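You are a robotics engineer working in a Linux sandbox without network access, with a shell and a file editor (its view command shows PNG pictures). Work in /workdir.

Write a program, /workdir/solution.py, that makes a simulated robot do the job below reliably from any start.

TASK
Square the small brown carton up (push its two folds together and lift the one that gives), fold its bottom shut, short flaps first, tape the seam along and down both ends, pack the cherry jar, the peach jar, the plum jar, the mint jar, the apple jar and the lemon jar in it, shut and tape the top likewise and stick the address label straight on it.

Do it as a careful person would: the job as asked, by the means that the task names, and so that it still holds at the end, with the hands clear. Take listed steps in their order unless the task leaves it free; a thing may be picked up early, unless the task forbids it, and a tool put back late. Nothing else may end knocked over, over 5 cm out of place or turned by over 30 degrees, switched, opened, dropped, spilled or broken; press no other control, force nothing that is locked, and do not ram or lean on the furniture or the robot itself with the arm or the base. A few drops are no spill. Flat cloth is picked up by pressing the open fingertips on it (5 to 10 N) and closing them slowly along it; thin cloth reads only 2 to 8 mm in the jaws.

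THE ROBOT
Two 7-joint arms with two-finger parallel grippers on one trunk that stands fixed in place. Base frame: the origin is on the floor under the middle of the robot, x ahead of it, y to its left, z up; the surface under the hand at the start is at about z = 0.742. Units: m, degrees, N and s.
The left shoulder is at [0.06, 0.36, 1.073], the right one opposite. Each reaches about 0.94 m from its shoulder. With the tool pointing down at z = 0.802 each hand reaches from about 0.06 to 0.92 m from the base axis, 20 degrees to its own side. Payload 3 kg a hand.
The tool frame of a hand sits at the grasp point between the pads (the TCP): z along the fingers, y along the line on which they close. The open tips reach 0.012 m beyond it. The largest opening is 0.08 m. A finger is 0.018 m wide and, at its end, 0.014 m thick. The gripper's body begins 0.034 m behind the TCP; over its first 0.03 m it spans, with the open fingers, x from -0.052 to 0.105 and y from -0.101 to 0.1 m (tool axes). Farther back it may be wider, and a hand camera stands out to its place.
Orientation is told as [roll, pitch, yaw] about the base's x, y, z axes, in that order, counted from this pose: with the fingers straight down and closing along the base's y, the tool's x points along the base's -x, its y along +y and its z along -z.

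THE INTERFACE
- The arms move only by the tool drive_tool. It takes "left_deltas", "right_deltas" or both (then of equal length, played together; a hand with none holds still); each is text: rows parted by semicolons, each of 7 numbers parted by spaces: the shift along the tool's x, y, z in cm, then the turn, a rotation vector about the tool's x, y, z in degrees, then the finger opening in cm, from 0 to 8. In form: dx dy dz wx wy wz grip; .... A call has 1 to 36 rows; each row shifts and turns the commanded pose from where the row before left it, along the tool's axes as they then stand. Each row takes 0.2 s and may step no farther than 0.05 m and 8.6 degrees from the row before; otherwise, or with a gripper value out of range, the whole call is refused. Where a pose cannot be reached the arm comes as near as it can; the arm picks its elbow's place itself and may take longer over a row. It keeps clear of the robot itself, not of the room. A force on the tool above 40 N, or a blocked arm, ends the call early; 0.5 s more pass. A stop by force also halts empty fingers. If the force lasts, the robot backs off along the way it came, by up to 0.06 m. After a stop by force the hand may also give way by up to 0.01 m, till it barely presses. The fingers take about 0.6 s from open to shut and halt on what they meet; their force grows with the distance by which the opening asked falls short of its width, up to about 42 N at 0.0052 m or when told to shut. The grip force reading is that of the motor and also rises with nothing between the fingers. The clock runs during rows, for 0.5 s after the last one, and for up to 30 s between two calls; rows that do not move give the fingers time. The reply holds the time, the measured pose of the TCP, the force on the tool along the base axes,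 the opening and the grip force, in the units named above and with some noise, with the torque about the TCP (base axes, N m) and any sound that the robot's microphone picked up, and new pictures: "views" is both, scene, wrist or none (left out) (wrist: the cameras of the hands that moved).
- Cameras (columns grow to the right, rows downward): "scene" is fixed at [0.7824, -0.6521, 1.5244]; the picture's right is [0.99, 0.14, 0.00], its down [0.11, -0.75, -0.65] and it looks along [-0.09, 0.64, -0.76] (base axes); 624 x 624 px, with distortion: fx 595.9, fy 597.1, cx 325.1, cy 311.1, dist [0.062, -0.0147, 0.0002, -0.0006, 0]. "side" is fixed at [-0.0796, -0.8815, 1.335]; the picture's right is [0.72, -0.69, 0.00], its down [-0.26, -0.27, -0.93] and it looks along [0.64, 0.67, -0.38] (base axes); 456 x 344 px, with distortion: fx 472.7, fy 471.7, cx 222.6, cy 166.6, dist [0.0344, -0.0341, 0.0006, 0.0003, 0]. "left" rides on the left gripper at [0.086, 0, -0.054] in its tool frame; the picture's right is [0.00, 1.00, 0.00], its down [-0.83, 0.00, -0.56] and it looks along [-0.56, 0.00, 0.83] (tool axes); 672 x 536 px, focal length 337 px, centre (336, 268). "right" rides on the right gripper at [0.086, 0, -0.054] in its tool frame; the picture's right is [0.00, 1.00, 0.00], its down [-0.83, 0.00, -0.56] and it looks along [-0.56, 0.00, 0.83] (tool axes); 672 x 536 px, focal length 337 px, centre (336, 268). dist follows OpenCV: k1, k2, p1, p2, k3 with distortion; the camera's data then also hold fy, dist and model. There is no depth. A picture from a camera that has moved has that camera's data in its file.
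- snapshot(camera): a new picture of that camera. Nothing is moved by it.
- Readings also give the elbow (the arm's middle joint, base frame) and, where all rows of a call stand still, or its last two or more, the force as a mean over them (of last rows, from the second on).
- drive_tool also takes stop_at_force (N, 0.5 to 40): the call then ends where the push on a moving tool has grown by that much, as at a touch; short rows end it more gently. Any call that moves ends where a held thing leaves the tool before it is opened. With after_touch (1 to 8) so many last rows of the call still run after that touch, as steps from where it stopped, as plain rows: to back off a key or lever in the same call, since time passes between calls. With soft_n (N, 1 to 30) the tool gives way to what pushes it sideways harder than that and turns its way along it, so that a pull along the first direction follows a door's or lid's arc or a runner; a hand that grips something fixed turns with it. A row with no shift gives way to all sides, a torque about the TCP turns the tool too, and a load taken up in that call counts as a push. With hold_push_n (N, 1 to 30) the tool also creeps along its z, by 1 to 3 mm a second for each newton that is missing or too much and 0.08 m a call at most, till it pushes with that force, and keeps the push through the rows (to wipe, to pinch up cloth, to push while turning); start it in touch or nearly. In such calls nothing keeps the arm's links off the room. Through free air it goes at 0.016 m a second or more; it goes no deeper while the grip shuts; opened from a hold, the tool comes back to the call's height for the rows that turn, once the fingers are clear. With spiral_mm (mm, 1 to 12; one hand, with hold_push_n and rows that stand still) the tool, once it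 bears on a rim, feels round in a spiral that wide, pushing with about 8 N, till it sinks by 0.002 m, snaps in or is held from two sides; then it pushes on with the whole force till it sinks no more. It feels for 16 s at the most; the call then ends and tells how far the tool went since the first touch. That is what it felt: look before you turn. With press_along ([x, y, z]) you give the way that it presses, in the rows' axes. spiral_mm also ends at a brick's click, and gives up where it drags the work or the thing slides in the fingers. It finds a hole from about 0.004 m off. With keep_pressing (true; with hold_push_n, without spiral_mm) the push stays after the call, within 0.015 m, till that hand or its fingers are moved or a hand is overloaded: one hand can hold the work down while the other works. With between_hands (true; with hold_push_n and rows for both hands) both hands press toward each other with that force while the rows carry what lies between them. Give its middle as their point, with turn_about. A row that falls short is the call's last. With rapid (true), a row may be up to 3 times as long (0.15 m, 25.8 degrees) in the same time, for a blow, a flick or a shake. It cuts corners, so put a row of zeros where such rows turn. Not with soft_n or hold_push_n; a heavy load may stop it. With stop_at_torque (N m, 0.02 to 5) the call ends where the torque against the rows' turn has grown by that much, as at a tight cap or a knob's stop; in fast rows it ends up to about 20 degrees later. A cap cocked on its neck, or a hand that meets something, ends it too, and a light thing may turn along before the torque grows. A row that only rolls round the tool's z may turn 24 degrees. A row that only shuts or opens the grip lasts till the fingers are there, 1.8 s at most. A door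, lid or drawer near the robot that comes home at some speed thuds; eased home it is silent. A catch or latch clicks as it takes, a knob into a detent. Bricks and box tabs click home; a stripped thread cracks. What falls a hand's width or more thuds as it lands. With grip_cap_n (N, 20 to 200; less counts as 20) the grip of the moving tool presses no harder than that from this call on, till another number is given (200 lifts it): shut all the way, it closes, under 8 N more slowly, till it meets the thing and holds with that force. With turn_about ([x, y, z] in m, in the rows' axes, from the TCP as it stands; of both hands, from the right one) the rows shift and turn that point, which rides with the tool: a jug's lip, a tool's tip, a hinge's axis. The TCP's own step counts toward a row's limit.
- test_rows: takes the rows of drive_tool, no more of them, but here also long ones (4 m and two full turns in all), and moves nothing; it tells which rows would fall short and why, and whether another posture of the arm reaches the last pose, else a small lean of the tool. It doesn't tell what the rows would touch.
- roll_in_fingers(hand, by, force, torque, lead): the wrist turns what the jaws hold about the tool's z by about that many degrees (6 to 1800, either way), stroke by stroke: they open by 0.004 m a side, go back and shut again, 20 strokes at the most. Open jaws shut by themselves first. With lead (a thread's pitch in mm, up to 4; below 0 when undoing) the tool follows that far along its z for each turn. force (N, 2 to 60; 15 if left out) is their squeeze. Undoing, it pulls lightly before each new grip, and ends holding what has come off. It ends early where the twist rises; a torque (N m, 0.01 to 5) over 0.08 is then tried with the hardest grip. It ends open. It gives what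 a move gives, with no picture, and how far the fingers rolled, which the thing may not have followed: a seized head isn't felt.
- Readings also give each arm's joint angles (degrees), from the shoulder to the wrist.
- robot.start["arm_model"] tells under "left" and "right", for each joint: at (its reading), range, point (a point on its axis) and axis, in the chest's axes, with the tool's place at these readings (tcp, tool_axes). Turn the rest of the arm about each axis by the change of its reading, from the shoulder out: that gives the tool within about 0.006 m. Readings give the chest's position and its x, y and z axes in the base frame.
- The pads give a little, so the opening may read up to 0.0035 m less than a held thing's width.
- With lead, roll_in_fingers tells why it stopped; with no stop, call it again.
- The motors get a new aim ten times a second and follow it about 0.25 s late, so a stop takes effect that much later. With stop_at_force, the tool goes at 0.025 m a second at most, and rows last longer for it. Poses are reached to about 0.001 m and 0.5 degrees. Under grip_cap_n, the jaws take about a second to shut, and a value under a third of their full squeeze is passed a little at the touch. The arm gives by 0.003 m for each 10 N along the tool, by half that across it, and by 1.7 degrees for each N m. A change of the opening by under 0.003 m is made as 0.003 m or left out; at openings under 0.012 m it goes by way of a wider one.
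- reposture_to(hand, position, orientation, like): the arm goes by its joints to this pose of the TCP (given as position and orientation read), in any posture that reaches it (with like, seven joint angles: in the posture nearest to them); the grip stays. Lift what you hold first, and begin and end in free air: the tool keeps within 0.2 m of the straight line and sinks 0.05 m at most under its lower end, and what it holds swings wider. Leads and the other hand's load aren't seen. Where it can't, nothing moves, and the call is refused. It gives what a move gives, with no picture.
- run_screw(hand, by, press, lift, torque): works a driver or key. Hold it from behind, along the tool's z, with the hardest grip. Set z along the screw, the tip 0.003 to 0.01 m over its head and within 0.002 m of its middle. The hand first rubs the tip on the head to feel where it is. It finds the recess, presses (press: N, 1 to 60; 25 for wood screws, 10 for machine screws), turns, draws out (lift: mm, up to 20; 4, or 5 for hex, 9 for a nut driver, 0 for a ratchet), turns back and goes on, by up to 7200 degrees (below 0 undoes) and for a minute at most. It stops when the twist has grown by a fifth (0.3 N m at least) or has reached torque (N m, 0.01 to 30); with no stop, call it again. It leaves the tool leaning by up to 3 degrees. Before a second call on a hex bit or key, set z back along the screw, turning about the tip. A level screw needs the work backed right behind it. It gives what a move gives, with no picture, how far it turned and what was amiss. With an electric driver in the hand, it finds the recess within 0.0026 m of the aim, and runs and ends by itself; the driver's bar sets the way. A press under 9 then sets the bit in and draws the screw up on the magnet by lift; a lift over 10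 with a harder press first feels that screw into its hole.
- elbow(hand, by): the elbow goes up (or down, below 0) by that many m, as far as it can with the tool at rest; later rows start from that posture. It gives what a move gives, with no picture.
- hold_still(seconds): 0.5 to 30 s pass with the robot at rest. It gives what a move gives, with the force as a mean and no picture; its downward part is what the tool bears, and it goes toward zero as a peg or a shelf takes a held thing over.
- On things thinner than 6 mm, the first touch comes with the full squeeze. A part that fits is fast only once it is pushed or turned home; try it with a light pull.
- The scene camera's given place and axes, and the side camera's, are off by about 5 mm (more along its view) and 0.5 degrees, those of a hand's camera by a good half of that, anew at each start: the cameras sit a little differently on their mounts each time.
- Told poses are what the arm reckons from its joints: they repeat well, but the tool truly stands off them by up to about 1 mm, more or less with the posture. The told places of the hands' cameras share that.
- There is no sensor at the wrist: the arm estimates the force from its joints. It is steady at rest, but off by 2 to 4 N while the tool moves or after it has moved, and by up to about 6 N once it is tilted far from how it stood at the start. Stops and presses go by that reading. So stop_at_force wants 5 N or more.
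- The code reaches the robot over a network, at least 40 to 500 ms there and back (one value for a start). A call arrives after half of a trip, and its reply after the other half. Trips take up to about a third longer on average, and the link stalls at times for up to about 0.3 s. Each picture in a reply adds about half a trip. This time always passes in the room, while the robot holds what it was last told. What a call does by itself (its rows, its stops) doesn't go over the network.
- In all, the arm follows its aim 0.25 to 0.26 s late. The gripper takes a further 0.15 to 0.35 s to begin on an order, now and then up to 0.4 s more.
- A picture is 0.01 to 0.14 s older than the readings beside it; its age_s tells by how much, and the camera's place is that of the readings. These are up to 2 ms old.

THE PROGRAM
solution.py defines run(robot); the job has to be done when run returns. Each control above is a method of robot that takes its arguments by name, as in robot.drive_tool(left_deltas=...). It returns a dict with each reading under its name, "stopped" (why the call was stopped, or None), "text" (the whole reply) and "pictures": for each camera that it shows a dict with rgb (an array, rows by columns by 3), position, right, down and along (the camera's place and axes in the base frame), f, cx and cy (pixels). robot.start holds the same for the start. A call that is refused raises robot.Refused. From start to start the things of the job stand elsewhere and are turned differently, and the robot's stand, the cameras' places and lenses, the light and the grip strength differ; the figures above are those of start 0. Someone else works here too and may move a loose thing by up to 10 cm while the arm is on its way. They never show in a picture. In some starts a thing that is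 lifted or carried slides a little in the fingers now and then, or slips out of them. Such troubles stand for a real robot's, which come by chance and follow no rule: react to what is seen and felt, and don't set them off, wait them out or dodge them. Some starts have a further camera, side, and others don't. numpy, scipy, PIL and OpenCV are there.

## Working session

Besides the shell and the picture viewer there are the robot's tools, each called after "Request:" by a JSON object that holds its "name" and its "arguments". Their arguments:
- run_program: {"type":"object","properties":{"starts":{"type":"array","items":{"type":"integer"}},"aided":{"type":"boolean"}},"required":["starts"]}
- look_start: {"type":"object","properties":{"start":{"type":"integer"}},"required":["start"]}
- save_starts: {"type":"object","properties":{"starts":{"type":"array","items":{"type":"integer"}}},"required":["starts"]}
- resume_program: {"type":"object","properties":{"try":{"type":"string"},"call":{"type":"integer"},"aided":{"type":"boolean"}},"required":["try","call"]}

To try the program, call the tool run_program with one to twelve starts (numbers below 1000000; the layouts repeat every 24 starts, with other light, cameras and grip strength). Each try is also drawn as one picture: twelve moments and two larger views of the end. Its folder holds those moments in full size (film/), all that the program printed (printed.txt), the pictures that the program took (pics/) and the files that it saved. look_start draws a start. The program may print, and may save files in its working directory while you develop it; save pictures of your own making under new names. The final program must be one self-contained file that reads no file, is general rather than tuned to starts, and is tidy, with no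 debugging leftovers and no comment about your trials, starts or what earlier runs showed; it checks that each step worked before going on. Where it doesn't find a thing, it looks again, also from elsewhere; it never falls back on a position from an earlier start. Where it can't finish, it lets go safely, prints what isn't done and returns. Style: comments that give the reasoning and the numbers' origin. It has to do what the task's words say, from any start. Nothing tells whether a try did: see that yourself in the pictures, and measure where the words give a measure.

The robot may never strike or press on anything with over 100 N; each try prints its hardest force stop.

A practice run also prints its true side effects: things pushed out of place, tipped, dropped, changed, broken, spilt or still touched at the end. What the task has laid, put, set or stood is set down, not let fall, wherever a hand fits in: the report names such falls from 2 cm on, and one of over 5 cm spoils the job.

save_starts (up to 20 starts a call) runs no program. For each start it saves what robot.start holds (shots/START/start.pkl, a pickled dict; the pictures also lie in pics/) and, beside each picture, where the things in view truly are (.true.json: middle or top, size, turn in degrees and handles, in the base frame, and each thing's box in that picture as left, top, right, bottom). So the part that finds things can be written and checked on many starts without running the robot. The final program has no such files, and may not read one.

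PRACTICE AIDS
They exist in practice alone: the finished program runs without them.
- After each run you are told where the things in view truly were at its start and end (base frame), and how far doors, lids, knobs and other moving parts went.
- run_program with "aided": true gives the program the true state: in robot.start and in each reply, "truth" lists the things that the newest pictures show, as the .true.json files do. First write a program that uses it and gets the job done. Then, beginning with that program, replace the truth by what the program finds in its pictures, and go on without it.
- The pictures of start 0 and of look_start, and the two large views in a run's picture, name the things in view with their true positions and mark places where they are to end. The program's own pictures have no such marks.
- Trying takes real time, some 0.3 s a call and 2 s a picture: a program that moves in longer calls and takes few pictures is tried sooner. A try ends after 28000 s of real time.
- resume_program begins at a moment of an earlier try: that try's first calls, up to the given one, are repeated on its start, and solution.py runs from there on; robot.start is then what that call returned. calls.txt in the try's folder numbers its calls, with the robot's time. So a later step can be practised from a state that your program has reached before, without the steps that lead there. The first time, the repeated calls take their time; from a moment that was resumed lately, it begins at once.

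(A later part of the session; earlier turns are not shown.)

```bash
cd /workdir && sed -n 1,480p src/f_job.py
```

```text
# ---------------------------------------------------------------- the job

# Survey stations: x, distance to each side, z, yaw (camera outward), roll (outward), pitch.
STATIONS = ((0.70, 0.225, 1.05, 0, 0, 0), (0.68, 0.225, 1.05, 0, 0, 22), (0.70, 0.27, 1.04, 90, 15, 0))
# Where the jars go, in the task's order: a, n, the hand's yaw and lean, and the side to which the jar is
# then pushed. The hand cannot reach the corners, and the middle ones go first, while there is room for it.
SLOTS = ((0, -0.027, -50, 0, 0), (0, 0.027, -50, 0, 0), (0.05, 0.015, 0, 5, 1),
         (0.05, -0.015, 0, 5, 0), (-0.05, -0.015, 180, 5, -1), (-0.05, 0.015, 180, 5, 0))
# Postures with the right hand at the carton's near end and the left one at its far end, the elbows apart.
NEAR_END, FAR_END = (0, 0, 35, 135, 15, 30, -6), (-5, 30, 30, 90, -5, 50, -130)
# With the elbow straight up, the left shoulder does not wind itself up to its stop while the gun goes round the carton.
GUN_ALOFT = (5, 14, 0, 95, 0, 90, -170)
# For the label the right elbow swings out and the forearm turns over; by way of HALF_OVER the hand stays high.
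LABEL_POSTURE = (-70, 70, 63, 122, -150, 36, 0)
HALF_OVER = Pose((0.62, -0.25, 1.06), down(95, -35, -75), 8), (-70, 0, 94, 137, -102, 59, 30)


class Job:
    def __init__(self, robot):
        self.arms, self.room = Arms(robot), Room()
        self.flat, self.angle = None, 2.0  # the lying carton and how far it is open
        self.work = None                   # where it is to stand
        self.box, self.skew = None, 0.0    # the standing carton and how far it is out of square
        self.spread = (-85, -85)           # the angles at which its long flaps rest
        self.packed = []                   # the places of the jars in it
        self.gun_home = None               # where the tape gun lay, while it is away from there
        self.hold = None                   # how it sits in the fingers, while it is held

    def withdraw(self, *hands):
        """Up, and back to the hand's own side."""
        for hand in hands:
            self.arms.go(hand, self.arms.aim[hand].raised_to(0.98))
            y = min(self.work.origin[1] + 0.38 * SIDE[hand], self.room.wall - 0.22)
            self.arms.repose(hand, Pose((0.52, y, 1.07), DOWN, 8))

    def flank(self):
        """Both hands over the standing carton's sides, cameras outward. The one nearer its middle goes first."""
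        box = self.box
        for hand in sorted(HANDS, key=lambda hand: abs(box.local(self.arms.aim[hand].place)[1])):
            self.arms.repose(hand, Pose(box.at(0, 0.14 * SIDE[hand], 0.16), box.down(-90 * SIDE[hand]), 8))

    # ------------------------------------------------------------ finding things

    def survey(self):
        arms = self.arms
        views = [arms.view(hand, arms.reply["pictures"][hand]) for hand in HANDS]
        for hand in HANDS:  # the readings are rounded; from here on the aims are known exactly
            arms.repose(hand, arms.aim[hand], arms.reply[hand + "_joint angles"])
        # The carton lies where both hands reach; the stations are laid round it.
        middle = locate(views, lying_outline, cardness, TABLE, (0.69, 0.03, 0), (0.12, 0.15), 24)[0].origin[1]
        for shift in (vec(0, 0, 0), vec(-0.06, 0.03, 0.03), vec(0.02, -0.04, -0.03)):
            for x, across, z, yaw, roll, pitch in STATIONS:
                arms.both(lambda hand: [Pose(shift + (x, middle - 0.02 + SIDE[hand] * across, z),
                                             down(-SIDE[hand] * yaw, SIDE[hand] * roll, pitch), 8)], wait=1)
                views += arms.look(*HANDS)
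            missing = self.read_room(views, middle)
            if not missing:
                return self.choose_work_place()
            views = views[-2 * len(STATIONS):]
        raise Trouble("not found: " + ", ".join(missing))

    def read_room(self, views, middle):
        """Finds everything in the survey's pictures and returns what is missing."""
        room = self.room
        lids = name_jars(gather_lids(views, (0.76, middle), (0.25, 0.55)), list(JAR_TINTS))
        self.arms.mounts = fit_mounts([group for group in lids.values() if len(group) > 1])
        for view in views:
            view.remount(self.arms.mounts[view.hand])
        room.jars = {name: lid_place(group) for name, group in lids.items()}
        # The gun is looked for left of the carton, the label's feeder right of it and the leaflet behind it.
        fits = {"carton": locate(views, lying_outline, cardness, TABLE, (0.69, middle, 0), 0.13, 24),
                "tape gun": locate(views, gun_outline, redness, GUN_Z, (0.7, middle + 0.35, 0), 0.16, 36, *HANDLE_FIT),
                "label": locate(views, label_outline, whiteness, LABEL_Z, (0.78, middle - 0.36, 0), 0.19, 42),
                "leaflet": locate(views, leaflet_outline, greyness, TABLE, (0.87, middle, 0), (0.06, 0.1), 6)}
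        self.flat, room.gun, room.label, room.leaflet = (frame for frame, _, _ in fits.values())
        room.front, right, room.wall = table_edges(views, middle)
        room.right = min(right, room.label.origin[1] - 0.06)  # the feeder stands on the table
        return [name for name, (_, _, share) in fits.items() if share < 0.35] + [
            name + " jar" for name in JAR_TINTS if len(lids.get(name, ())) < 2]

    def choose_work_place(self):
        """At the table's edge and turned by 20 degrees, both arms get round the carton, the gun too.

        Of those places it takes the one nearest the middle that leaves the hands clear of gun and feeder.
        """
        def merit(box):
            poses = [fold_pose(box, hand, -88) + 0.025 * SIDE[hand] * box.left for hand in HANDS]
            poses += [clamp_pose(hand, box.at(-0.068, 0, 0.05), box.heading, 0, -0.025) for hand in HANDS]
            poses += [fold_pose(box, "right", 90), rim_pose(box, 0, -0.068, 38),
                      clamp_pose("right", box.origin + (0.07, 0, 0.084), 10, 90, -0.01)]
            free = min(self.room.room_for(pose, self.room.jars) for pose in poses)
            return min(free, 0.015) - 0.02 * abs(box.origin[1] - 0.02)

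        places = [Frame(self.room.front + 0.068, y, 20, UPRIGHT) for y in np.arange(-0.01, 0.131, 0.01)]
        self.work = max(places, key=merit)

    def find_lying(self, views, angles, spread):
        """Fits the lying carton, which is open by about one of these angles."""
        fits = [locate(views, lying_outline, cardness, TABLE, self.flat.pose, 0.12, 18, [angle], [spread])
                for angle in angles]
        flat, (angle,), share = max(fits, key=lambda fit: fit[2])
        if share > 0.4:
            self.flat, self.angle = flat, angle
        return share > 0.4

    def look_at_lying(self, angles, spread):
        """Both cameras look in from above the folds."""
        arms = self.arms
        for shift in (0, -0.05, 0.04):
            flat = self.flat
            arms.together({hand: [arms.aim[hand].raised_to(0.93)] for hand in HANDS})
            poses = {"left": Pose(flat.at(shift, 0.15, 0.24), flat.down(-90), 8),
                     "right": Pose(flat.at(shift, -0.17, 0.24), flat.down(0, 15), 8)}
            for hand in sorted(HANDS, key=lambda hand: abs(flat.local(arms.aim[hand].place)[1])):
                arms.repose(hand, poses[hand])
            arms.together({hand: [pose] for hand, pose in poses.items()})
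            views = arms.look(*HANDS)
            self.room.notice_jars(views, flat.origin[:2], (0.22, 0.42))
            if self.find_lying(views, angles, spread):
                return
        raise Trouble("the lying carton is not to be seen")

    def find_box(self, views, flaps):
        """Fits the standing carton, its long flaps at about these angles. Returns their angles, or None."""
        skew, spread = (0, 0.1) if max(flaps) > 60 else (self.skew, 3)  # shut flaps hold it square
        box, (*angles, skew), share = locate(views, top_outline, cardness, self.box.origin[2], self.box.pose, 0.12, 15,
                                             [*flaps, skew], [8, 8, spread])
        if share < 0.4:
            return None
        self.box, self.skew = box, skew
        return angles

    def side_views(self, failure, hands=HANDS, lift=0.0):
        """The hands' cameras look in from the sides, from another place each time that they are asked."""
        for a, h in ((0, 0.15), (-0.04, 0.2), (0.04, 0.18)):
            box = self.box
            self.arms.together({hand: [Pose(box.at(a, 0.13 * SIDE[hand], h + lift), box.down(-90 * SIDE[hand]), 8)]
                                for hand in hands}, wait=1)
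            yield self.arms.look(*hands)
        raise Trouble(failure)

    def look_at_box(self, flaps, hands=HANDS):
        looks = self.side_views("the standing carton is not to be seen", hands)
        return next(filter(None, (self.find_box(views, flaps) for views in looks)))

    def look_at_open_box(self, lean):
        """Makes sure that the carton stands square, with its flaps up. From high up the fingers hide none of them."""
        self.flank()
        for views in self.side_views("the carton is not seen to stand open and square", lift=0.08):
            box, (_, skew), share = locate(views, rim_outline, cardness, self.box.origin[2], self.box.pose, 0.12, 21,
                                           [lean, 0], [4, 5])
            if share > 0.65 and abs(skew) < 8:
                self.box = box
                return

    # ------------------------------------------------------------ jars

    def hand_for(self, name):
        return "left" if self.room.jars[name][1] > self.work.origin[1] else "right"

    def keep_out(self):
        """Where the carton or the hands will come down to a jar's height before the jars are packed."""
        if self.room.carton:
            return []
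        zones = [(self.work, (-0.165, 0.165), (-0.09, 0.09)), (self.work, (-0.115, 0.125), (-0.16, 0.16)),
                 (self.work, (-0.09, -0.045), (-0.195, 0.195)),  # the cameras, when the carton is turned over
                 (self.room.gun, *OVER_HANDLE)]
        if self.box is None:
            zones += [(self.flat, (-FLAT_DEPTH, FLAT_DEPTH), (-FOLD, FOLD)),
                      (self.flat, (-0.101, 0.101), (0, FOLD + 0.08)),             # the left hand's body
                      (self.flat, (-0.025, 0.025), (-FOLD - 0.1, FOLD + 0.165))]  # its camera, and the right hand
        return zones

    def in_the_way(self, lid, margin=0.006):
        return any(outside(lid, *zone) < JAR_R + margin for zone in self.keep_out())

    def packable(self, hand, name, lid):
        return all(self.room.jar_grip(hand, name, lid, [PACK_GRIP], [lean]) for lean in (0, 5))

    def must_move(self, name):
        """Whether a jar can be taken and is in the way, or has a better place where an upright hand gets at it."""
        hand, lid = self.hand_for(name), self.room.jars[name]
        if not self.in_the_way(lid) and self.packable(hand, name, lid):
            return False
        grip = self.room.any_grip(hand, name, *PARKING)
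        return bool(grip and self.free_spot(hand, name, *grip[1:3], self.in_the_way(lid)))

    def clear_the_table(self):
        """Near jars go first, which makes room for a hand that leans over to the far ones."""
        jars = self.room.jars
        for _ in range(2 * len(JAR_TINTS)):
            name = next(filter(self.must_move, sorted(jars, key=lambda name: jars[name][0])), None)
            if not name:
                break
            self.carry(name, self.set_aside)
        if any(self.in_the_way(lid, 0) for lid in jars.values()):
            raise Trouble("the jars cannot be cleared away")

    def carry(self, name, errand, *details):
        """Runs an errand with a jar and tells whether it got there. One that slips out is found and stood up."""
        arms, hand = self.arms, self.hand_for(name)
        if arms.aim[other(hand)].place[2] < 1.05:
            self.withdraw(other(hand))
        with suppress(Slipped):
            errand(hand, name, *details)
            return True
        for _ in range(4):
            fallen = self.look_below(hand, name)
            if not fallen:
                return False
            with suppress(Slipped):
                self.stand_up(hand, name, fallen)
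        raise Trouble(f"the {name} jar does not get back on its foot")

    def look_below(self, hand, name):
        """Finds a jar that has left the hand. Returns its Frame if it lies on its side."""
        arms, views, sightings = self.arms, [], []
        below = self.room.jars[name] = vec(*arms.aim[hand].place[:2], TABLE + JAR_H)
        arms.go(hand, arms.aim[hand].raised_to(TRANSIT), arms.aim[hand].raised_to(TRANSIT + 0.05).opened(8))
        for yaw in (0, -90, 20, -60):
            arms.repose(hand, Pose((min(below[0], 0.75), below[1], TRANSIT + 0.08), down(yaw * SIDE[hand]), 8))
            views += arms.look(hand)
            if name in self.room.notice_jars(views[-1:], below[:2], 0.2, self.is_packed):
                # A lying jar's label can pass for a lid, but not at the same place from two sides.
                if any(norm(self.room.jars[name] - place) < 0.004 for place in sightings):
                    return None
                sightings.append(self.room.jars[name])
        fallen = find_fallen_jar(views, name, below, 0.2)
        if self.room.in_carton(fallen.origin) if fallen else not sightings:
            raise Trouble(f"the {name} jar slipped out and is lost or out of reach")
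        return fallen

    def stand_up(self, hand, name, fallen):
        """Lays a fallen jar where there is room, grips it anew leaning toward its lid, and leans the other way.

        The hand keeps off the table up to 31 degrees. That is enough: a jar settles upright from a tilt of up to 39.
        """
        arms, over = self.arms, vec(*fallen.at(0.006, 0)[:2], TABLE + JAR_H)
        lying, tilted = -0.027, -0.011  # the TCP against a standing jar's lid, when the jar touches the table
        # Jaws that stand nearly across the jar turn it into line.
        twists = TWISTS[abs(sin(bearing(hand, over) - SIDE[hand] * TWISTS - fallen.heading)) < sin(16)]
        grip = self.room.jar_grip(hand, name, over, [lying], (0, -10, 10), twists=twists)
        if not grip:
            raise Trouble(f"the {name} jar lies where there is no room for the hand")
        yaw, lean, *_ = grip
        toward_lid = -31 * np.sign(cos(yaw - fallen.heading))
        pose = upright_grip(over + lying * Z, yaw, lean, JAR_OPEN + 0.4)
        self.swing_to(hand, pose.raised_to(TRANSIT).place, yaw, lean)
        arms.go(hand, pose + 0.06 * Z, pose + 0.025 * Z, step=0.02)
        arms.creep(hand, pose)
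        for setting in ((lean, lying, toward_lid), (-toward_lid, tilted, -toward_lid)):
            arms.set_grip(hand, 0, grip_cap_n=200)
            if not self.holds_jar(hand):
                return arms.set_grip(hand, JAR_OPEN)
            self.set_down(hand, name, *setting)

    def free_spot(self, hand, name, lean, height, at_need):
        """The free place nearest the table's front on the hand's side and the yaw to set a jar down there, or None.

        At need it may be one from which the jar has to be moved once more before it is packed.
        """
        room, side = self.room, SIDE[hand]
        leftmost = room.wall - 0.1 - 0.2 * sin(abs(lean))  # the hand's body and its wrist swing round as it turns
        spots = [vec(x, y, TABLE + JAR_H) for x in np.arange(room.front + 0.045, 0.82, 0.01)
                 for y in np.arange(room.right + 0.04, leftmost, 0.01) if side * (y - self.work.origin[1]) > 0]
        spots.sort(key=lambda spot: spot[0] + 0.4 * side * spot[1])
        spots = [spot for spot in spots if not self.in_the_way(spot, 0.012)]
        for space, final in [(0.022, True), (0.012, True)] + [(0.008, False)] * at_need:
            for spot in spots:
                if room.clearance(spot + circle(JAR_R, 12) - JAR_H * Z, [name]) > space:
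                    grip = room.jar_grip(hand, name, spot, [height], [lean])
                    if grip and (not final or self.packable(hand, name, spot)):
                        return spot, grip[0]
        return None

    def swing_to(self, hand, place, yaw, lean, **options):
        """Moves an upright hand, turning it the way round that its last joint allows and keeping it within reach."""
        start, way = self.arms.aim[hand], []
        goal = upright_grip(place, yaw, lean, start.grip)
        twist = yaw_of(hand, goal) - yaw_of(hand, start)
        tilt = Rotation.from_matrix(start.axes.T @ turn(Z, -twist) @ goal.axes).as_rotvec()
        for share in np.arange(1, 6) / 6:
            axes = turn(Z, share * twist) @ start.axes @ Rotation.from_rotvec(share * tilt).as_matrix()
            pose = Pose(start.place + share * (goal.place - start.place), axes, start.grip)
            way.append(pose - 1.2 * max(0.012 - spare_reach(hand, pose), 0) * turn(Z, bearing(hand, pose.place)) @ X)
        self.arms.go(hand, *way, goal, **options)

    def take_jar(self, hand, name, heights, leans):
        """Looks at the jar from close above, grips it and lifts it. Returns the grip's lean and height."""
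        arms, room, hover = self.arms, self.room, 0.06
        for _ in range(8):
            arms.go(hand, arms.aim[hand].raised_to(TRANSIT).opened(JAR_OPEN))
            lid, grip = room.jars[name], room.any_grip(hand, name, heights, leans)
            if not grip:
                raise Cramped(f"no way to grip the {name} jar")
            yaw, lean, height, way_out = grip
            try:
                self.swing_to(hand, vec(*lid[:2], TRANSIT) + way_out, yaw, lean)
                arms.go(hand, upright_grip(lid + hover * Z + way_out, yaw, lean, JAR_OPEN), step=0.03, wait=1)
            except Trouble:  # the arm has wound itself up or met something
                self.withdraw(hand)
            else:
                seen = name in room.notice_jars(arms.look(hand), lid[:2], 0.14, self.is_packed)
                if not seen:  # from higher up it sees more
                    room.jars[name], hover = room.former.pop(name, lid), min(hover + 0.08, 0.25)
                    continue
                if hover > 0.15 or norm(room.jars[name] - lid) > 0.008:
                    hover = 0.06
                    continue
                if self.lift_jar(hand, upright_grip(room.jars[name] + height * Z, yaw, lean, JAR_OPEN), way_out):
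                    return lean, height
            leans = [each for each in leans if each != lean] or leans
        raise Cramped(f"the {name} jar cannot be picked up")

    def lift_jar(self, hand, pose, way_out):
        """Tells whether the jar came along. If not, the hand gets clear of it."""
        arms, clear = self.arms, pose + way_out
        with suppress(Trouble):  # a finger that meets the lid stops the hand
            arms.go(hand, clear.raised_to(TABLE + JAR_H + 0.025), clear, pose, step=0.012, wait=1)
            arms.set_grip(hand, 0, grip_cap_n=200)
            if self.holds_jar(hand):
                arms.go(hand, *[each.opened(0) for each in (pose + 0.003 * Z, clear + 0.003 * Z, clear + 0.02 * Z)],
                        step=0.01)
            if self.holds_jar(hand):
                return True
        with suppress(Trouble):  # it rises as it opens, since the fingertips may rest on the lid
            arms.go(hand, arms.aim[hand].opened(JAR_OPEN) + 0.005 * Z, wait=2)
            arms.go(hand, clear.raised_to(arms.aim[hand].place[2]), clear + 0.05 * Z, step=0.012)
        return False

    def holds_jar(self, hand):
        return abs(self.arms.opening(hand) - 2 * JAR_R) < 0.006

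    def is_packed(self, place):
        return any(norm(self.box.local(place)[:2] - slot) < 0.025 for slot in self.packed)

    def set_aside(self, hand, name):
        lean, height = self.take_jar(hand, name, *PARKING)
        self.set_down(hand, name, lean, height, lean)
        self.arms.go(hand, self.arms.aim[hand].raised_to(TRANSIT), step=0.025)

    def set_down(self, hand, name, lean, height, lean_after):
        """Lowers the held jar onto a free place. The hand stays round it, open."""
        arms = self.arms
        found = self.free_spot(hand, name, lean_after, height, True)
        if not found:
            raise Trouble(f"no room for the {name} jar")
        spot, yaw = found
        # The jar's foot passes over the feeder, or over the spread flaps.
        carry = (UPRIGHT + 0.03 if self.room.carton else LABEL_Z + 0.015) + JAR_H + height
        arms.go(hand, arms.aim[hand].raised_to(carry), step=0.03)
        self.swing_to(hand, vec(*spot[:2], carry), yaw, lean, step=0.03)
        pose = upright_grip(spot + height * Z, yaw, lean, 0)
        arms.go(hand, pose + 0.02 * Z, pose + 0.01 * Z, step=0.02)
        arms.creep(hand, pose)
        arms.set_grip(hand, JAR_OPEN)
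        arms.go(hand, upright_grip(pose.place, yaw, lean_after, JAR_OPEN), swing=5)
        self.room.jars[name] = spot

    # ------------------------------------------------------------ squaring up

    def square_up(self):
        """Pushes the folds together and lifts the right one, whose hinge lies higher, till the walls stand upright."""
        # The fingers' edges are set at the two hinges; a carton that stays flat is tried a little higher or lower.
        for left, right in ((0.0034, 0.0095), (0.0027, 0.0085), (0.0042, 0.0105), (0.0027, 0.0105)):
            for _ in range(3):
                self.clear_the_table()
                self.look_at_lying([self.angle], 0.1 if self.angle < 5 else 6)
                if not any(map(self.in_the_way, self.room.jars.values())):
                    break
            risen = True
            with suppress(Trouble):  # after a stop by force the cameras tell how far it got
                risen = self.open_by_folds({"left": left, "right": right})
            apart = 0.02 * self.flat.left
            self.arms.both(lambda hand: [self.arms.aim[hand] + SIDE[hand] * apart + 0.005 * Z], step=0.006)
            if risen:
                self.look_at_lying(range(4, 45, 8), 4)
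                if self.angle > 18:
                    return
        raise Trouble("the carton stays flat")

    def open_by_folds(self, heights):
        arms, flat = self.arms, self.flat

        def follow(angles, push, **options):
            poses = [squeeze_poses(flat, angle, push(angle), heights) for angle in angles]
            arms.both(lambda hand: [pose[hand] for pose in poses], wait=1, **options)

        beside = squeeze_poses(flat, 2, -0.015, heights)
        arms.both(lambda hand: [beside[hand].raised_to(0.9), beside[hand] + 0.015 * Z], step=0.03)
        follow([2], lambda angle: -0.015, step=0.004)
        follow([2], lambda angle: 0.012, step=0.004)  # about 22 N

        def push(angle):
            return np.interp(angle, [8, 20, 40], [0.012, 0.006, 0.002])

        follow(range(4, 35, 2), push, step=0.01)
        # If the walls have risen, the folds are now 0.345 m apart; a carton that lifts like a plank keeps its 0.36.
        span = norm(arms.reading("left").world(vec(-0.009, 0, TIP)) - arms.reading("right").world(vec(0, -0.04, TIP)))
        opened = span < 0.351
        if opened:
            follow([*range(36, 50, 2), *range(50, 58), *range(58, 93, 2)], push, step=0.01)  # at 54 it meets the lump
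            follow([92], lambda angle: -0.012, step=0.003)  # the hook gets off the wall's top before it sinks
            follow(range(89, 19, -3), lambda angle: -0.012, step=0.02)
        else:
            follow(range(32, 1, -3), push, step=0.01)
        return opened

    def stand_bottom_up(self):
        """Stands the carton on its top flaps and opens it past square, since its creases spring back by 48 degrees."""
        arms, flat = self.arms, self.flat
        self.withdraw("right")
        # The upper wall's bottom flap is pinched in line with the carton's balance point.
        offset = -HALF_W * cos(self.angle)
        crease = flat.at(-WALL_H / 2, FOLD - HALF_L + offset, 0.0055 + 2 * HALF_W * sin(self.angle))

        def carrying(place, dip, grip=0):
            return Pose(place, flat.down(-90, PINCH_TWIST, dip - 90), grip)

        # The hand dips by 25 degrees to keep its body off the table. The carton gives way by 6 mm as the flap bends up.
        pinch = carrying(crease + (PINCH - 0.006) * (Z * sin(20) - flat.along * cos(20)), 25, 8)
        ready = pinch - 0.05 * flat.along
        arms.repose("left", carrying(ready.place + 0.14 * Z, 90))
        arms.go("left", carrying(ready.place + 0.1 * Z, 50, 8), ready + 0.03 * Z, ready)
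        arms.go("left", pinch, step=0.015, wait=1)
        self.pinch_flap("left")

        def hanging(dip):
            """The carton is above the jars by the time that it swings out of the place where it lay."""
            free = np.interp(dip, [25, 64], [0.015, JAR_H + 0.012])
            hangs = (PINCH + WALL_H + FLAP) * sin(dip) + 0.09 * cos(dip)
            return carrying(vec(*pinch.place[:2], TABLE + free + hangs), dip)

        box = Frame(*self.work.pose, BOTTOM_UP)
        angle = 39  # it was opened to 88, and off its side its weight no longer holds it shut
        stand = shear_pose(box, "left", angle, offset, 0)
        arms.go("left", *map(hanging, range(25, 91, 13)), stand + (JAR_H + 0.016) * Z, stand + 0.02 * Z,
                step=0.025, swing=6)
        arms.go("left", stand - 0.003 * Z, step=0.004, wait=2)
        reach = np.clip(arms.reading("left").place[2] - BOTTOM_UP, PINCH - 0.004, PINCH + 0.01)
        self.box = box

        offsets = {"left": offset, "right": -0.02}  # away from the sharp corner, where a finger would not fit in

        def shear(angles, lean=22, hands=HANDS, **options):
            arms.together({hand: [shear_pose(box, hand, each, offsets[hand], lean, reach) for each in angles]
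                           for hand in hands}, **options)

        shear([angle], 10, ["left"], swing=5)  # any more and the stiff crease would tip the carton
        pinch = shear_pose(box, "right", angle, offsets["right"], 14, reach).opened(6.6)
        arms.repose("right", pinch + 0.08 * Z - 0.03 * box.left)
        arms.go("right", pinch + 0.045 * Z, pinch, step=0.015, wait=1)
        self.pinch_flap("right")
        # The corners stop at 135 degrees; then the flaps begin to twist the fingers open.
        shear(np.linspace(angle, 128, 20), wait=1)
        pinched = sum(map(arms.opening, HANDS))
        for each in range(137, 153, 3):
            shear([each], wait=2)
            if sum(map(arms.opening, HANDS)) > pinched + 0.001:
                break
        shear([each], wait=25)  # the set grows for some seconds
        shear(np.linspace(each, 88, 13))
        shear([88], lean=18, wait=1)
        for hand in ("right", "left"):
            arms.set_grip(hand, 4)
        arms.both(lambda hand: [arms.aim[hand] + 0.07 * Z + 0.04 * SIDE[hand] * box.left], step=0.025)

    def pinch_flap(self, hand):
        self.arms.set_grip(hand, 0, grip_cap_n=25)
        if not 0.0015 < self.arms.opening(hand) < 0.012:
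            raise Trouble("the fingers missed the flap")

    # ------------------------------------------------------------ folding

    def splay(self, lean):
        """Bends the long flaps, which now lean out by lean, to 150 degrees. From there they spring back to level."""
        self.look_at_open_box(lean)
        arms, box = self.arms, self.box
```

```bash
cd /workdir && sed -n 481,980p src/f_job.py
```

```text
        arms.make_fists()
        arms.both(lambda hand: [splay_pose(box, hand, 12) + 0.06 * Z, splay_pose(box, hand, 12)], step=0.025)
        arms.both(lambda hand: [splay_pose(box, hand, angle) for angle in range(0, -151, -10)], wait=8)
        arms.both(lambda hand: [splay_pose(box, hand, angle) for angle in range(-135, -59, 15)]
                  + [splay_pose(box, hand, -60) + 0.08 * Z])
        self.spread = self.look_at_box((-85, -85))
        if max(self.spread) > -60:
            raise Trouble("a long flap does not stay out of the way")

    def crease_short_flaps(self, deepest):
        """Overbends both at once, so that the carton stays put, and tells whether they gave. They spring back to 60."""
        arms, creasing, gave = self.arms, partial(crease_pose, self.box, self.skew), False
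        arms.repose("right", creasing("right", -24) + 0.1 * Z, NEAR_END)
        arms.repose("left", creasing("left", -24) + 0.1 * Z, FAR_END)
        arms.make_fists()
        with suppress(Jolted):  # in a carton that is pushed askew they jam on the walls; let go, it springs back
            arms.both(lambda hand: [creasing(hand, -24) + 0.05 * Z, creasing(hand, -24)], step=0.025)
            arms.both(lambda hand: [creasing(hand, angle) for angle in np.linspace(0, deepest, 12)], wait=12)
            arms.both(lambda hand: [creasing(hand, angle) for angle in (*range(deepest, 30, -15), 30)])
            gave = True
        arms.both(lambda hand: [arms.aim[hand] + 0.1 * Z])
        self.spread = self.look_at_box(self.spread)
        return gave

    def fold_shut(self, deepest):
        """Short flaps first, then the long ones. The right hand is left holding both of these down."""
        if not any(self.crease_short_flaps(deepest) for _ in range(3)):
            raise Trouble("the short flaps do not fold")

        # The right fingers hold both short flaps down on the wall's edge, which also anchors the carton.
        arms, box = self.arms, self.box
        hold = rim_pose(box, 0, -0.079, 10)
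        arms.together({"left": [Pose(box.at(-0.02, 0.2, 0.15), box.down(-90, -30), 8)], "right": [hold + 0.1 * Z]})
        arms.go("right", hold + 0.05 * Z, hold + 0.004 * Z, step=0.015, wait=2)
        arms.press("right", -Z, 0.006)
        self.fold_long_flap("left", self.spread[0], 0.006)
        arms.go("right", hold + 0.05 * Z - 0.02 * box.left)
        _, rest = self.look_at_box((90, self.spread[1]), ["right"])

        # Now the left hand is the anchor. It stands up on its pads meanwhile, or the carton would tip.
        box = self.box
        anchor = [rim_pose(box, -0.025, 0.04, lean) - 0.006 * Z for lean in (40, 30, 20, 10)]
        arms.go("left", *anchor, swing=5)
        self.fold_long_flap("right", rest, 0.003)
        arms.go("left", *anchor[::-1], swing=5)
        # The right hand turns about its near finger till the far one lies on the left flap, and frees the left hand.
        pressing, pivot = arms.aim["right"], box.at(-0.012, 0.05 - HALF_W, CARD / 2)
        twisted = pressing.turned(turn(Z, 33), pivot)
        arms.go("right", *[pressing.turned(turn(Z, angle) @ turn(box.left, -3), pivot) for angle in (0, 8, 16, 24, 33)])
        arms.creep("right", twisted, twisted - 0.0065 * Z, swing=1)
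        shut = fold_pose(box, "left", 90)
        arms.go("left", shut + 0.01 * box.left + 0.015 * Z, shut + 0.12 * box.left + 0.08 * Z)
        if min(self.look_at_box((90, 90), ["left"])) < 72:
            raise Trouble("the long flaps are not shut")

    def fold_long_flap(self, hand, rest, press):
        box = self.box
        beside = fold_pose(box, hand, rest) + 0.025 * SIDE[hand] * box.left
        self.arms.go(hand, beside + 0.06 * Z, beside)
        self.arms.go(hand, *[fold_pose(box, hand, angle) for angle in np.linspace(rest, 76, 17)])
        # At 90 degrees the flap lands hard on the short ones.
        self.arms.creep(hand, fold_pose(box, hand, 83), fold_pose(box, hand, 90), fold_pose(box, hand, 90) - press * Z)

    # ------------------------------------------------------------ taping

    def find_gun(self, views, share):
        """Tells whether it is seen to lie where it was last. One that has fallen may point any way."""
        gun, _, found = locate(views, gun_outline, redness, GUN_Z, self.room.gun.pose, 0.2, 180, *HANDLE_FIT)
        if found < share or not hub_is_up(views, gun):
            return False
        gun.heading = (gun.heading + 180) % 360 - 180
        stays, self.room.gun = norm(gun.origin - self.room.gun.origin) < 0.015, gun
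        return stays

    def grip_gun(self):
        """Finds the gun, makes sure from close above that it still lies there, and grips its handle."""
        arms, room = self.arms, self.room
        for shift in (0, -0.04, 0.02, -0.02, 0.04, 0):
            views = []
            for a, n, yaw in ((0.04, -0.05, -90), (0.05, 0, -180)):
                arms.repose("left", Pose(room.gun.at(a + shift, n, 0.21), room.gun.down(yaw), 8))
                views += arms.look("left")
            if not self.find_gun(views, 0.5):
                continue
            arms.go("left", gun_pose(room.gun).opened(8) + 0.08 * Z, step=0.03, wait=1)
            if self.find_gun(arms.look("left"), 0.7):
                pose = gun_pose(room.gun).opened(5)
                with suppress(Trouble):  # a finger that meets the handle stops the hand
                    arms.go("left", pose + 0.05 * Z, pose + 0.02 * Z, step=0.015)
                    arms.go("left", pose + 0.006 * Z, step=0.005)
                    arms.creep("left", pose)
                    arms.set_grip("left", 0, grip_cap_n=200)
                    if abs(arms.opening("left") - GUN_HANDLE) < 0.004:
                        return
            arms.go("left", arms.aim["left"].opened(5), gun_pose(room.gun).opened(5) + 0.2 * Z, step=0.025)
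        raise Cramped("the tape gun cannot be picked up")

    def over_gun(self):
        """Between the gun's place and the carton, where the wrist has room to turn it."""
        return Pose((0.62, self.box.origin[1] + 0.25, 1.1), turn(Y, 35) @ gun_pose(self.gun_home).axes, 0)

    def carry_gun(self, errand):
        """Tries an errand till it succeeds. For that the gun is picked up as need be, also where it has fallen."""
        arms, holding = self.arms, self.arms.aim["right"]
        for _ in range(5):
            try:
                if not self.hold:
                    self.grip_gun()
                    self.gun_home, self.hold = self.gun_home or self.room.gun, GunHold(hub_rim(arms.picture("left")))
                    arms.shift("left", 0.02 * Z, step=0.01)
                    arms.shift("left", 0.18 * Z, step=0.03)
                    arms.repose("left", self.over_gun(), GUN_ALOFT)
                if errand():
                    return
            except Slipped:
                self.hold, self.room.gun = None, Frame(*arms.aim["left"].place[:2], self.gun_home.heading, GUN_Z)
                arms.go("right", holding, step=CREEP)
                arms.go("left", arms.aim["left"].opened(8).raised_to(1.0))
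        raise Trouble("the tape gun does not stay in the fingers")

    def bring_gun(self):
        """Nose down to the near end. If it has turned in the fingers, it is laid back to be taken anew."""
        self.arms.go("left", self.hold.pose(self.box, -0.128, 0.06, 90, 0.08))
        seated = np.median(abs(hub_rim(self.arms.picture("left")) - self.hold.rim)) < 15  # pixels: 4 degrees or 3 mm
        if not seated:
            self.put_gun_back()
        return seated

    def put_gun_back(self):
        """It comes down from high up, because its nose may hang low."""
        arms, home = self.arms, gun_pose(self.gun_home) - self.hold.slid * self.gun_home.along
        arms.go("left", arms.aim["left"].raised_to(1.08), self.over_gun())
        arms.repose("left", home + 0.2 * Z)
        arms.go("left", home + 0.02 * Z, step=0.015)
        arms.go("left", home, step=0.006, wait=2)
        arms.set_grip("left", 5)
        self.room.gun, self.gun_home, self.hold = self.gun_home, None, None
        arms.shift("left", 0.2 * Z)
        return True

    def roll(self, *path, **options):
        """Leads the gun's roller through points (a, h, pitch)."""
        self.arms.go("left", *[self.hold.pose(self.box, *point) for point in path], **options)

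    def pin_carton(self):
        """The right hand holds it by the top of its wall, beside the seam, with about 20 N."""
        arms, hold = self.arms, rim_pose(self.box, 0, -0.068, 38)
        arms.go("right", arms.aim["right"] + 0.02 * Z, hold + 0.025 * Z, hold + 0.006 * Z, step=0.02, wait=1)
        arms.creep("right", hold - 0.0075 * Z)

    def roll_on_wall(self, a, heights, pitch, force):
        """From a, the roller goes in to the end wall and along it. Returns where it touched and whether tape stuck.

        Tape that sticks is heard to rip off the roll. That takes some 4 N at the roller, which is all that
        a grip of 25 N can give through so long a lever. So a weak hand is turned askew on the handle:
        its fingers then wedge it, with a leverage that grows by 3 % for each degree.
        """
        arms, hold, inward = self.arms, self.hold, -np.sign(a)

        def lag():
            return -inward * arms.lag("left", hold.roller) @ self.box.along

        def wanted():
            """The arm gives by about 0.27 mm for each newton, and by 1.7 degrees for each newton metre."""
            return force * (0.00027 + np.radians(1.7) * (arms.aim["left"].axes @ hold.roller)[2] ** 2)

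        self.roll((a, heights[0], pitch), step=0.004, wait=2)
        free = lag()
        touch, aim = a + inward * np.array(arms.press("left", inward * self.box.along, wanted(), hold.roller))
        # Each newton at the roller takes 6 N of grip, or 10 degrees.
        hold.askew = -inward * np.clip(10 * (force - arms.reply["left_grip_force"] / 6.2), 0, 18)
        self.roll((aim, heights[0], pitch), swing=1.5, wait=1)
        arms.sounds = ""
        for h in heights[1:]:
            aim += inward * np.clip(wanted() + free - lag(), -0.001, 0.0015)
            self.roll((aim, h, pitch), step=0.005, wait=1)
        return touch, "rip" in arms.sounds

    def lay_strip(self, force):
        """Up the near wall, along the seam and down the far wall, where the blade cuts the tape."""
        arms, hold, roll = self.arms, self.hold, self.roll
        end, heights = HALF_L + CARD / 2 + ROLLER_R, np.linspace(-0.011, -TAIL, 5)
        for more in (0, 0.5, 1):
            roll((-end - 0.02, 0.03, 90), (-end - 0.02, -TAIL, 74))
            near, stuck = self.roll_on_wall(-end - 0.012, heights[::-1], 74, force + more)
            # Eased off, the fingers pull the handle straight; it has then rocked out by its width times the angle.
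            hold.slid, hold.askew = hold.slid + GUN_HANDLE * sin(abs(hold.askew)), 0
            roll((near, heights[0], 74), step=0.005, wait=3)
            # Under load the roller locks on the edge, so it is eased round it.
            roll((near + 0.003, 0.001, 78), (near + 0.005, 0.009, 85), (near + 0.011, 0.015, 92),
                 (near + 0.021, 0.018, 100), step=0.008, swing=4, wait=2)
            if stuck:
                break
        else:
            raise Trouble("the tape does not take")
        top = 0.018 - arms.press("left", -Z, 0.003, hold.roller)[1]
        roll((near + 0.044, top, 100), step=0.008, wait=1)
        self.pin_carton()  # the tape now holds the flaps
        # The gun tips back on the way: below 135 degrees its blade would cut the tape at the far wall.
        # The leaflet allows no more than 143, and each degree takes 3 mm of the arm's reach.
        far = near + 2 * end
        back = np.clip(141 + spare_reach("left", hold.pose(self.box, far + 0.012, -TAIL, 143)) / 0.003, 137, 143)
        roll((0, top, 104), (0.046, top, 118), (far - 0.029, top, back), step=0.012, swing=5)
        roll((far - 0.016, top - 0.001, back), (far - 0.004, top, back), (far + 0.006, 0.004, back), step=0.005)
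        wall, _ = self.roll_on_wall(far + 0.009, heights, back, force)
        # Tipped forward, the blade meets the tape. The roller eases off and goes on a little, which keeps that taut.
        arms.sounds = ""
        for k, pitch in enumerate(range(137, 116, -4)):
            roll((wall - 0.002 + 0.001 * k, -TAIL - 0.002 * (k + 1), pitch), swing=2, wait=2)
            if "snap" in arms.sounds or norm(arms.lag("left")) > 0.006:  # or the gun's frame bears on the carton
                break
        roll((wall + 0.012, -TAIL, pitch), (wall + 0.014, 0.04, 115), step=0.02)
        roll((0.05, 0.08, 90, 0.1))

    def taped(self):
        """Looks at both ends, and tells whether tape covers the seam and runs down each of them."""
        arms, box = self.arms, self.box
        arms.shift("right", 0.1 * Z)
        self.flank()
        if min(self.look_at_box((90, 90))) < 72:
            raise Trouble("the tape does not hold the flaps")
        box = self.box
        arms.repose("right", Pose(box.at(-0.14, -0.01, 0.11), box.down(0, 10), 8), NEAR_END)
        arms.repose("left", Pose(box.at(0.14, 0.01, 0.11), box.down(-180, -10), 8), FAR_END)
        far, near = arms.look(*HANDS)
        self.flank()
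        seam, end = [(a, CARD / 2) for a in np.linspace(-0.1, 0.1, 11)], HALF_L + CARD / 2
        depths = (-0.01, -0.018, -0.026, -0.034)  # the other strip's tails may reach up to here
        found = [tape_contrast([far, near], box, seam), tape_contrast([near], box, [(-end, h) for h in depths]),
                 tape_contrast([far], box, [(end, h) for h in depths])]
        return all((contrasts > 0.1).mean() > 0.7 for contrasts in found)  # tape gives 0.3, bare card 0

    def tape(self):
        for again in (0, 1):
            if again:
                self.arms.go("right", rim_pose(self.box, 0, -0.068, 38) + 0.08 * Z)
                self.pin_carton()
            self.carry_gun(self.bring_gun)
            self.lay_strip(5.2 + again)
            with suppress(Cramped):  # if it has fallen badly, the job goes on as far as it can without it
                self.carry_gun(self.put_gun_back)
            if self.taped():
                return
        raise Trouble("the tape does not cover the seam and both ends")

    # ------------------------------------------------------------ turning over

    def turn_over(self):
        """Both hands lay the carton on its far end; then the left one lifts it upright by a flap."""
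        arms, box, work = self.arms, self.box, self.work
        # The hands clamp it near the end that comes up, so that they stay high over the table.
        start, heading = box.at(-0.068, 0, -0.024), 10
        lying = vec(work.origin[0] + 0.07, work.origin[1], TABLE + HALF_L + CARD / 2 + 0.068)
        rim = FLAP + WALL_H - 0.023  # from the clamp to the open flaps' edges

        def clamp(*stages, **options):
            arms.both(lambda hand: [clamp_pose(hand, *stage) for stage in stages], **options)

        for hand, like in (("left", (15, 25, 0, 125, 120, 70, -160)), ("right", (-10, 45, 20, 90, 65, 85, -130))):
            arms.repose(hand, clamp_pose(hand, start + 0.15 * Z, box.heading, 0, -0.04), like)
        clamp((start, box.heading, 0, -0.025), (start, box.heading, 0, -0.008), step=0.025)
        clamp((start, box.heading, 0, 0.005), step=0.003, wait=2)  # about 9 N
        arc = []
        for roll in np.linspace(0, 90, 13):
            place = start + (lying - start) * roll / 90
            place[2] = TABLE + 0.02 + (lying[2] - TABLE) * sin(roll) + rim * cos(roll)
            arc.append((place, box.heading + (heading - box.heading) * roll / 90, roll, 0.005))
        clamp(*arc, step=0.02)
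        clamp((lying, heading, 90, 0.005), step=0.005, wait=2)
        clamp((lying, heading, 90, -0.006), step=0.004)
        clamp((lying + 0.02 * Z, heading, 90, -0.03), (lying + 0.12 * Z, heading, 90, -0.05))
        self.withdraw("right")

        def carrying(place, yaw, roll, grip=0):
            return Pose(place, turn(Z, yaw) @ down(180, 0, roll - 90), grip)

        ahead = turn(Z, heading)
        pinch = carrying(lying + ahead @ vec(0.022 - rim, HALF_W, -0.058), heading, 0, 4)
        arms.repose("left", Pose((0.48, work.origin[1] + 0.18, 1.08), down(-90), 4))
        arms.repose("left", pinch + ahead @ vec(-0.08, 0.02, 0.12), (50, 32, 0, 135, -120, 85, -14))
        arms.go("left", pinch - 0.05 * ahead[:, 0], pinch, step=0.02, wait=1)
        self.pinch_flap("left")
        stand, arc = work.at(0.01, HALF_W, FLAP - 0.022), []
        for roll in np.linspace(0, 90, 13):
            place = pinch.place + (stand - pinch.place) * roll / 90
            place[2] = TABLE + 0.025 + (pinch.place[2] - TABLE) * cos(roll) + (stand[2] - TABLE) * sin(roll)
            arc.append(carrying(place, heading + (work.heading - heading) * roll / 90, roll))
        arms.go("left", *arc, step=0.02)
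        arms.go("left", carrying(stand, work.heading, 90), step=0.006, wait=2)
        arms.set_grip("left", 3)
        arms.shift("left", 0.1 * Z)
        self.box = work

    # ------------------------------------------------------------ packing

    def pack(self):
        self.room.carton = self.box
        for name, slot in zip(JAR_TINTS, SLOTS):
            hand = self.hand_for(name)
            self.get_in(name, slot)
            self.shove_carton(hand, 0)
        self.flank()
        views = []
        for pair in self.side_views("not all the jars are seen to stand in the carton"):
            views += pair
            self.spread = self.find_box(pair, self.spread) or self.spread
            lids = gather_lids(views, self.box.origin[:2], 0.13, TABLE + 1.5 * CARD + JAR_H)
            if sum(self.room.in_carton(lid_place(group)) for group in lids) >= len(SLOTS):
                self.room.carton = None
                return

    def get_in(self, name, slot):
        for _ in range(5):
            with suppress(Cramped):
                if self.carry(name, self.pack_jar, *slot):
                    return
                continue
            try:  # it was moved to where only a leaning hand gets it,
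                self.carry(name, self.set_aside)
            except Cramped:  # or under a flap, so the carton gives way by a flap's width
                self.shove_carton(self.hand_for(name), -FLAP * SIDE[self.hand_for(name)])
        raise Trouble(f"the {name} jar does not get into the carton")

    def shove_carton(self, hand, offset):
        """Draws the open carton sideways by the inside of a long wall, till it stands that far left of its place."""
        arms, box = self.arms, self.box
        way, yaw = offset - self.work.local(box.origin)[1], box.heading + SLOTS[0][2]
        if abs(way) < 0.025:
            return
        # In line with its balance point it does not turn. It weighs about as much as half a jar.
        a = sum(a for a, _ in self.packed) / (len(self.packed) + 0.5)
        wall = box.at(a, 0, -0.005) + np.sign(way) * box.axes @ vec(-0.006, HALF_W - 0.019, 0)  # the fingers' corner
        shift = way * self.work.left
        path = box.at(0, 0, -0.005), wall, wall + shift, box.at(0, 0, 0.01) + shift, box.at(0, 0, 0.11) + shift
        arms.go(hand, arms.aim[hand].raised_to(TRANSIT).opened(0))
        self.swing_to(hand, box.at(0, 0, 0.11), yaw, 0)
        arms.go(hand, *[upright_grip(place, yaw, 0, 0) for place in path], step=0.008)
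        self.box = Frame(*(box.origin + shift)[:2], box.heading, box.origin[2])
        self.flank()
        self.spread = self.look_at_box(self.spread)
        self.room.carton = self.box

    def pack_jar(self, hand, name, a, n, yaw, lean, push):
        arms, side = self.arms, SIDE[hand]
        self.take_jar(hand, name, [PACK_GRIP], [lean])
        del self.room.jars[name]
        box = self.box
        yaw += box.heading

        def at(a, n, h, grip=0):
            return upright_grip(box.at(a, n, h), yaw, lean, grip)

        # The jar comes in from the side, between the short flaps. At the ends the floor is two cards thick.
        low = TABLE + (2 * CARD if a else CARD) + JAR_H + PACK_GRIP - UPRIGHT
        arms.go(hand, arms.aim[hand].raised_to(TRANSIT), step=0.03)
        self.swing_to(hand, box.at(0.9 * a, 0.17 * side, 0.11), yaw, lean)
        arms.go(hand, at(0.9 * a, n, 0.11), at(a, n, 0.06), wait=1)
        arms.go(hand, at(a, n, low + 0.006), step=0.012, wait=1)
        arms.go(hand, at(a, n, low), step=0.003, wait=2)
        if not self.holds_jar(hand):
            raise Slipped(name)
        arms.set_grip(hand, 5.4)
        arms.shift(hand, 0.025 * Z, step=0.012)
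        if push:
            arms.go(hand, at(a, n - 0.045 * push, low + 0.025), at(a, n - 0.045 * push, low), step=0.012, wait=1)
            arms.go(hand, at(a, 0.0115 * push, low), step=0.005, wait=2)
            arms.go(hand, at(a, 0.005 * push, low), at(a, 0.005 * push, low + 0.03), step=0.015)
        self.packed.append(vec(a, 0.048 * push if push else n))
        arms.go(hand, at(0.8 * a, 0, 0.11, JAR_OPEN))

    # ------------------------------------------------------------ the label

    def take_label(self):
        arms, room = self.arms, self.room
        for shift in (0, -0.04, 0.02, -0.02):
            label = room.label
            arms.repose("right", Pose(label.at(shift - 0.07, 0, 0.17), label.down(), 8))
            label, _, share = locate(arms.look("right"), label_outline, whiteness, LABEL_Z, label.pose, 0.12, 21)
            if share < 0.6:
                continue
            room.label = label
            # Its near end sticks out of the feeder. It is pinched a little above its plane, so as not to lever it.
            # Without a slant the wrist would not bend far enough for a feeder that is turned to the left.
            slant = np.clip(label.heading - bearing("right", label.origin) - 5, 0, 20)
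            pinch = label_pose(label.at(LABEL_BITE - LABEL_L / 2, 0, 0.004), label.heading, slant, 3)
            arms.repose("right", *HALF_OVER)
            arms.repose("right", pinch - 0.06 * label.along + 0.12 * Z, LABEL_POSTURE)
            arms.go("right", pinch - 0.04 * label.along, pinch, step=0.02, wait=1)
            arms.set_grip("right", 1.4)
            arms.set_grip("right", 0, grip_cap_n=25)
            arms.shift("right", 0.02 * Z, step=0.005)
            arms.shift("right", 0.04 * Z + 0.01 * label.along, step=0.008)
            arms.shift("right", 0.07 * Z + 0.01 * label.along, step=0.015)
            return slant
        raise Trouble("the label is not to be seen")

    def lay_label(self, slant):
        arms, box, free = self.arms, self.box, LABEL_L - LABEL_BITE

        def laying(h, back=0.0, grip=0):
            """The label hangs at 46 degrees. Its far end lands first, and the hand sinks round that end."""
            chord = free - np.interp(h, [0.018, 0.05], [0.0025, 0.0005])
            a = LABEL_L / 2 - np.sqrt(chord ** 2 - min(h, 0.07) ** 2)
            return label_pose(box.at(a - back, LABEL_N, CARD / 2 + h), box.heading, slant, grip)

        arms.go("right", laying(0.13), laying(0.09), step=0.03, wait=2)
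        arms.go("right", *map(laying, (0.07, 0.06, 0.05, 0.04, 0.03, 0.024, 0.019)), step=0.006, wait=1)
        # The glue holds on to the lower finger, which is therefore drawn out slowly, along the label.
        arms.set_grip("right", 1.2)
        arms.go("right", laying(0.019, 0.035, 1.2), step=0.004, wait=1)
        arms.go("right", label_pose(box.at(-0.12, LABEL_N, 0.14), box.heading, slant, 1.2))

    def dab_label(self):
        """From the middle outward, with about 10 N. Rubbing would drag the carton along."""
        arms, box = self.arms, self.box

        def dabbing(a, h, grip):
            return Pose(box.at(a, LABEL_N, CARD / 2 + TIP + h), box.down(), grip)

        heights = (0.012, *np.arange(0.005, -0.004, -CREEP), -0.003, -0.003, 0.012, 0.012)
        arms.repose("right", *HALF_OVER)
        arms.repose("right", dabbing(0, 0.15, 0))
        for grip in (0, 4):
            arms.go("right", dabbing(0, 0.02, grip), wait=2)
            arms.go("right", *[dabbing(0.016 * place, h, grip) for place in (0, 1, 2, 3, -1, -2, -3) for h in heights])
        arms.shift("right", 0.1 * Z)

    def stick_label(self):
        """A label that is not on the carton afterwards may have stayed on its feeder, and is looked for there."""
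        for _ in range(3):
            self.withdraw("left")
            with suppress(Slipped):
                self.lay_label(self.take_label())
                self.dab_label()
            self.arms.go("right", self.arms.aim["right"].raised_to(0.98).opened(8))
            self.flank()
            self.look_at_box((90, 90))
            label, _, share = locate(self.arms.look(*HANDS), label_outline, whiteness, UPRIGHT + CARD / 2,
                                     (*self.box.at(0, LABEL_N)[:2], self.box.heading), 0.04, 21)
            if share > 0.5:
                self.withdraw(*HANDS)
                if abs(label.heading - self.box.heading) > 5:
                    raise Trouble("the label does not lie straight")
                return
        raise Trouble("the label does not get onto the carton")

    # ------------------------------------------------------------ all of it

    def steps(self):
        return [("find the things", self.survey),
                ("square the carton up", self.square_up),
                ("stand it bottom up", self.stand_bottom_up),
                ("spread the long bottom flaps", lambda: self.splay(11)),  # the pinching has bent them
                ("fold the bottom shut", lambda: self.fold_shut(112)),
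                ("tape the bottom", self.tape),
                ("turn the carton over", self.turn_over),
                ("spread the long top flaps", lambda: self.splay(0)),
                ("pack the jars", self.pack),
                ("fold the top shut", lambda: self.fold_shut(106)),  # the jars stop the short flaps sooner
                ("tape the top", self.tape),
                ("stick the label on", self.stick_label)]

    def let_go(self):
        """Lays the gun back, lowers whatever else is held till it bears on something, and takes the hands away."""
        arms, failures = self.arms, (Trouble, self.arms.robot.Refused)
        for hand in HANDS:
            arms.aim[hand] = arms.reading(hand).opened(arms.aim[hand].grip)
        if self.hold and arms.opening("left") > GUN_HANDLE / 2:
            with suppress(*failures):
                arms.shift("left", -0.1 * arms.aim["left"].axes @ self.hold.roller, step=0.005)  # 2 cm off the carton
            with suppress(*failures):
                self.put_gun_back()
        holding = [hand for hand in HANDS if arms.aim[hand].grip == 0 and arms.opening(hand) > 0.0015]
        with suppress(*failures):
            if holding:
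                drop = min(arms.aim[hand].place[2] for hand in holding) - TABLE - 0.03
                arms.together({hand: [arms.aim[hand] - drop * Z] for hand in holding}, step=0.01, stop_at_force=6)
        for hand in HANDS:
            with suppress(*failures):
                arms.set_grip(hand, min(100 * arms.opening(hand) + 1.2, 8))
                arms.go(hand, arms.aim[hand].raised_to(1.05), step=0.015)


def run(robot):
    job = Job(robot)
    steps = job.steps()
    for index, (name, step) in enumerate(steps):
        try:
            step()
        except (Trouble, robot.Refused) as trouble:
            job.let_go()
            print(f"Stopped: {trouble}. Not done: {'; '.join(name for name, _ in steps[index:])}.")
            return
    print("The carton is packed, taped and labelled.")
    if job.gun_home:
        print("Not done: the tape gun slipped out and could not be laid back in its place.")
```

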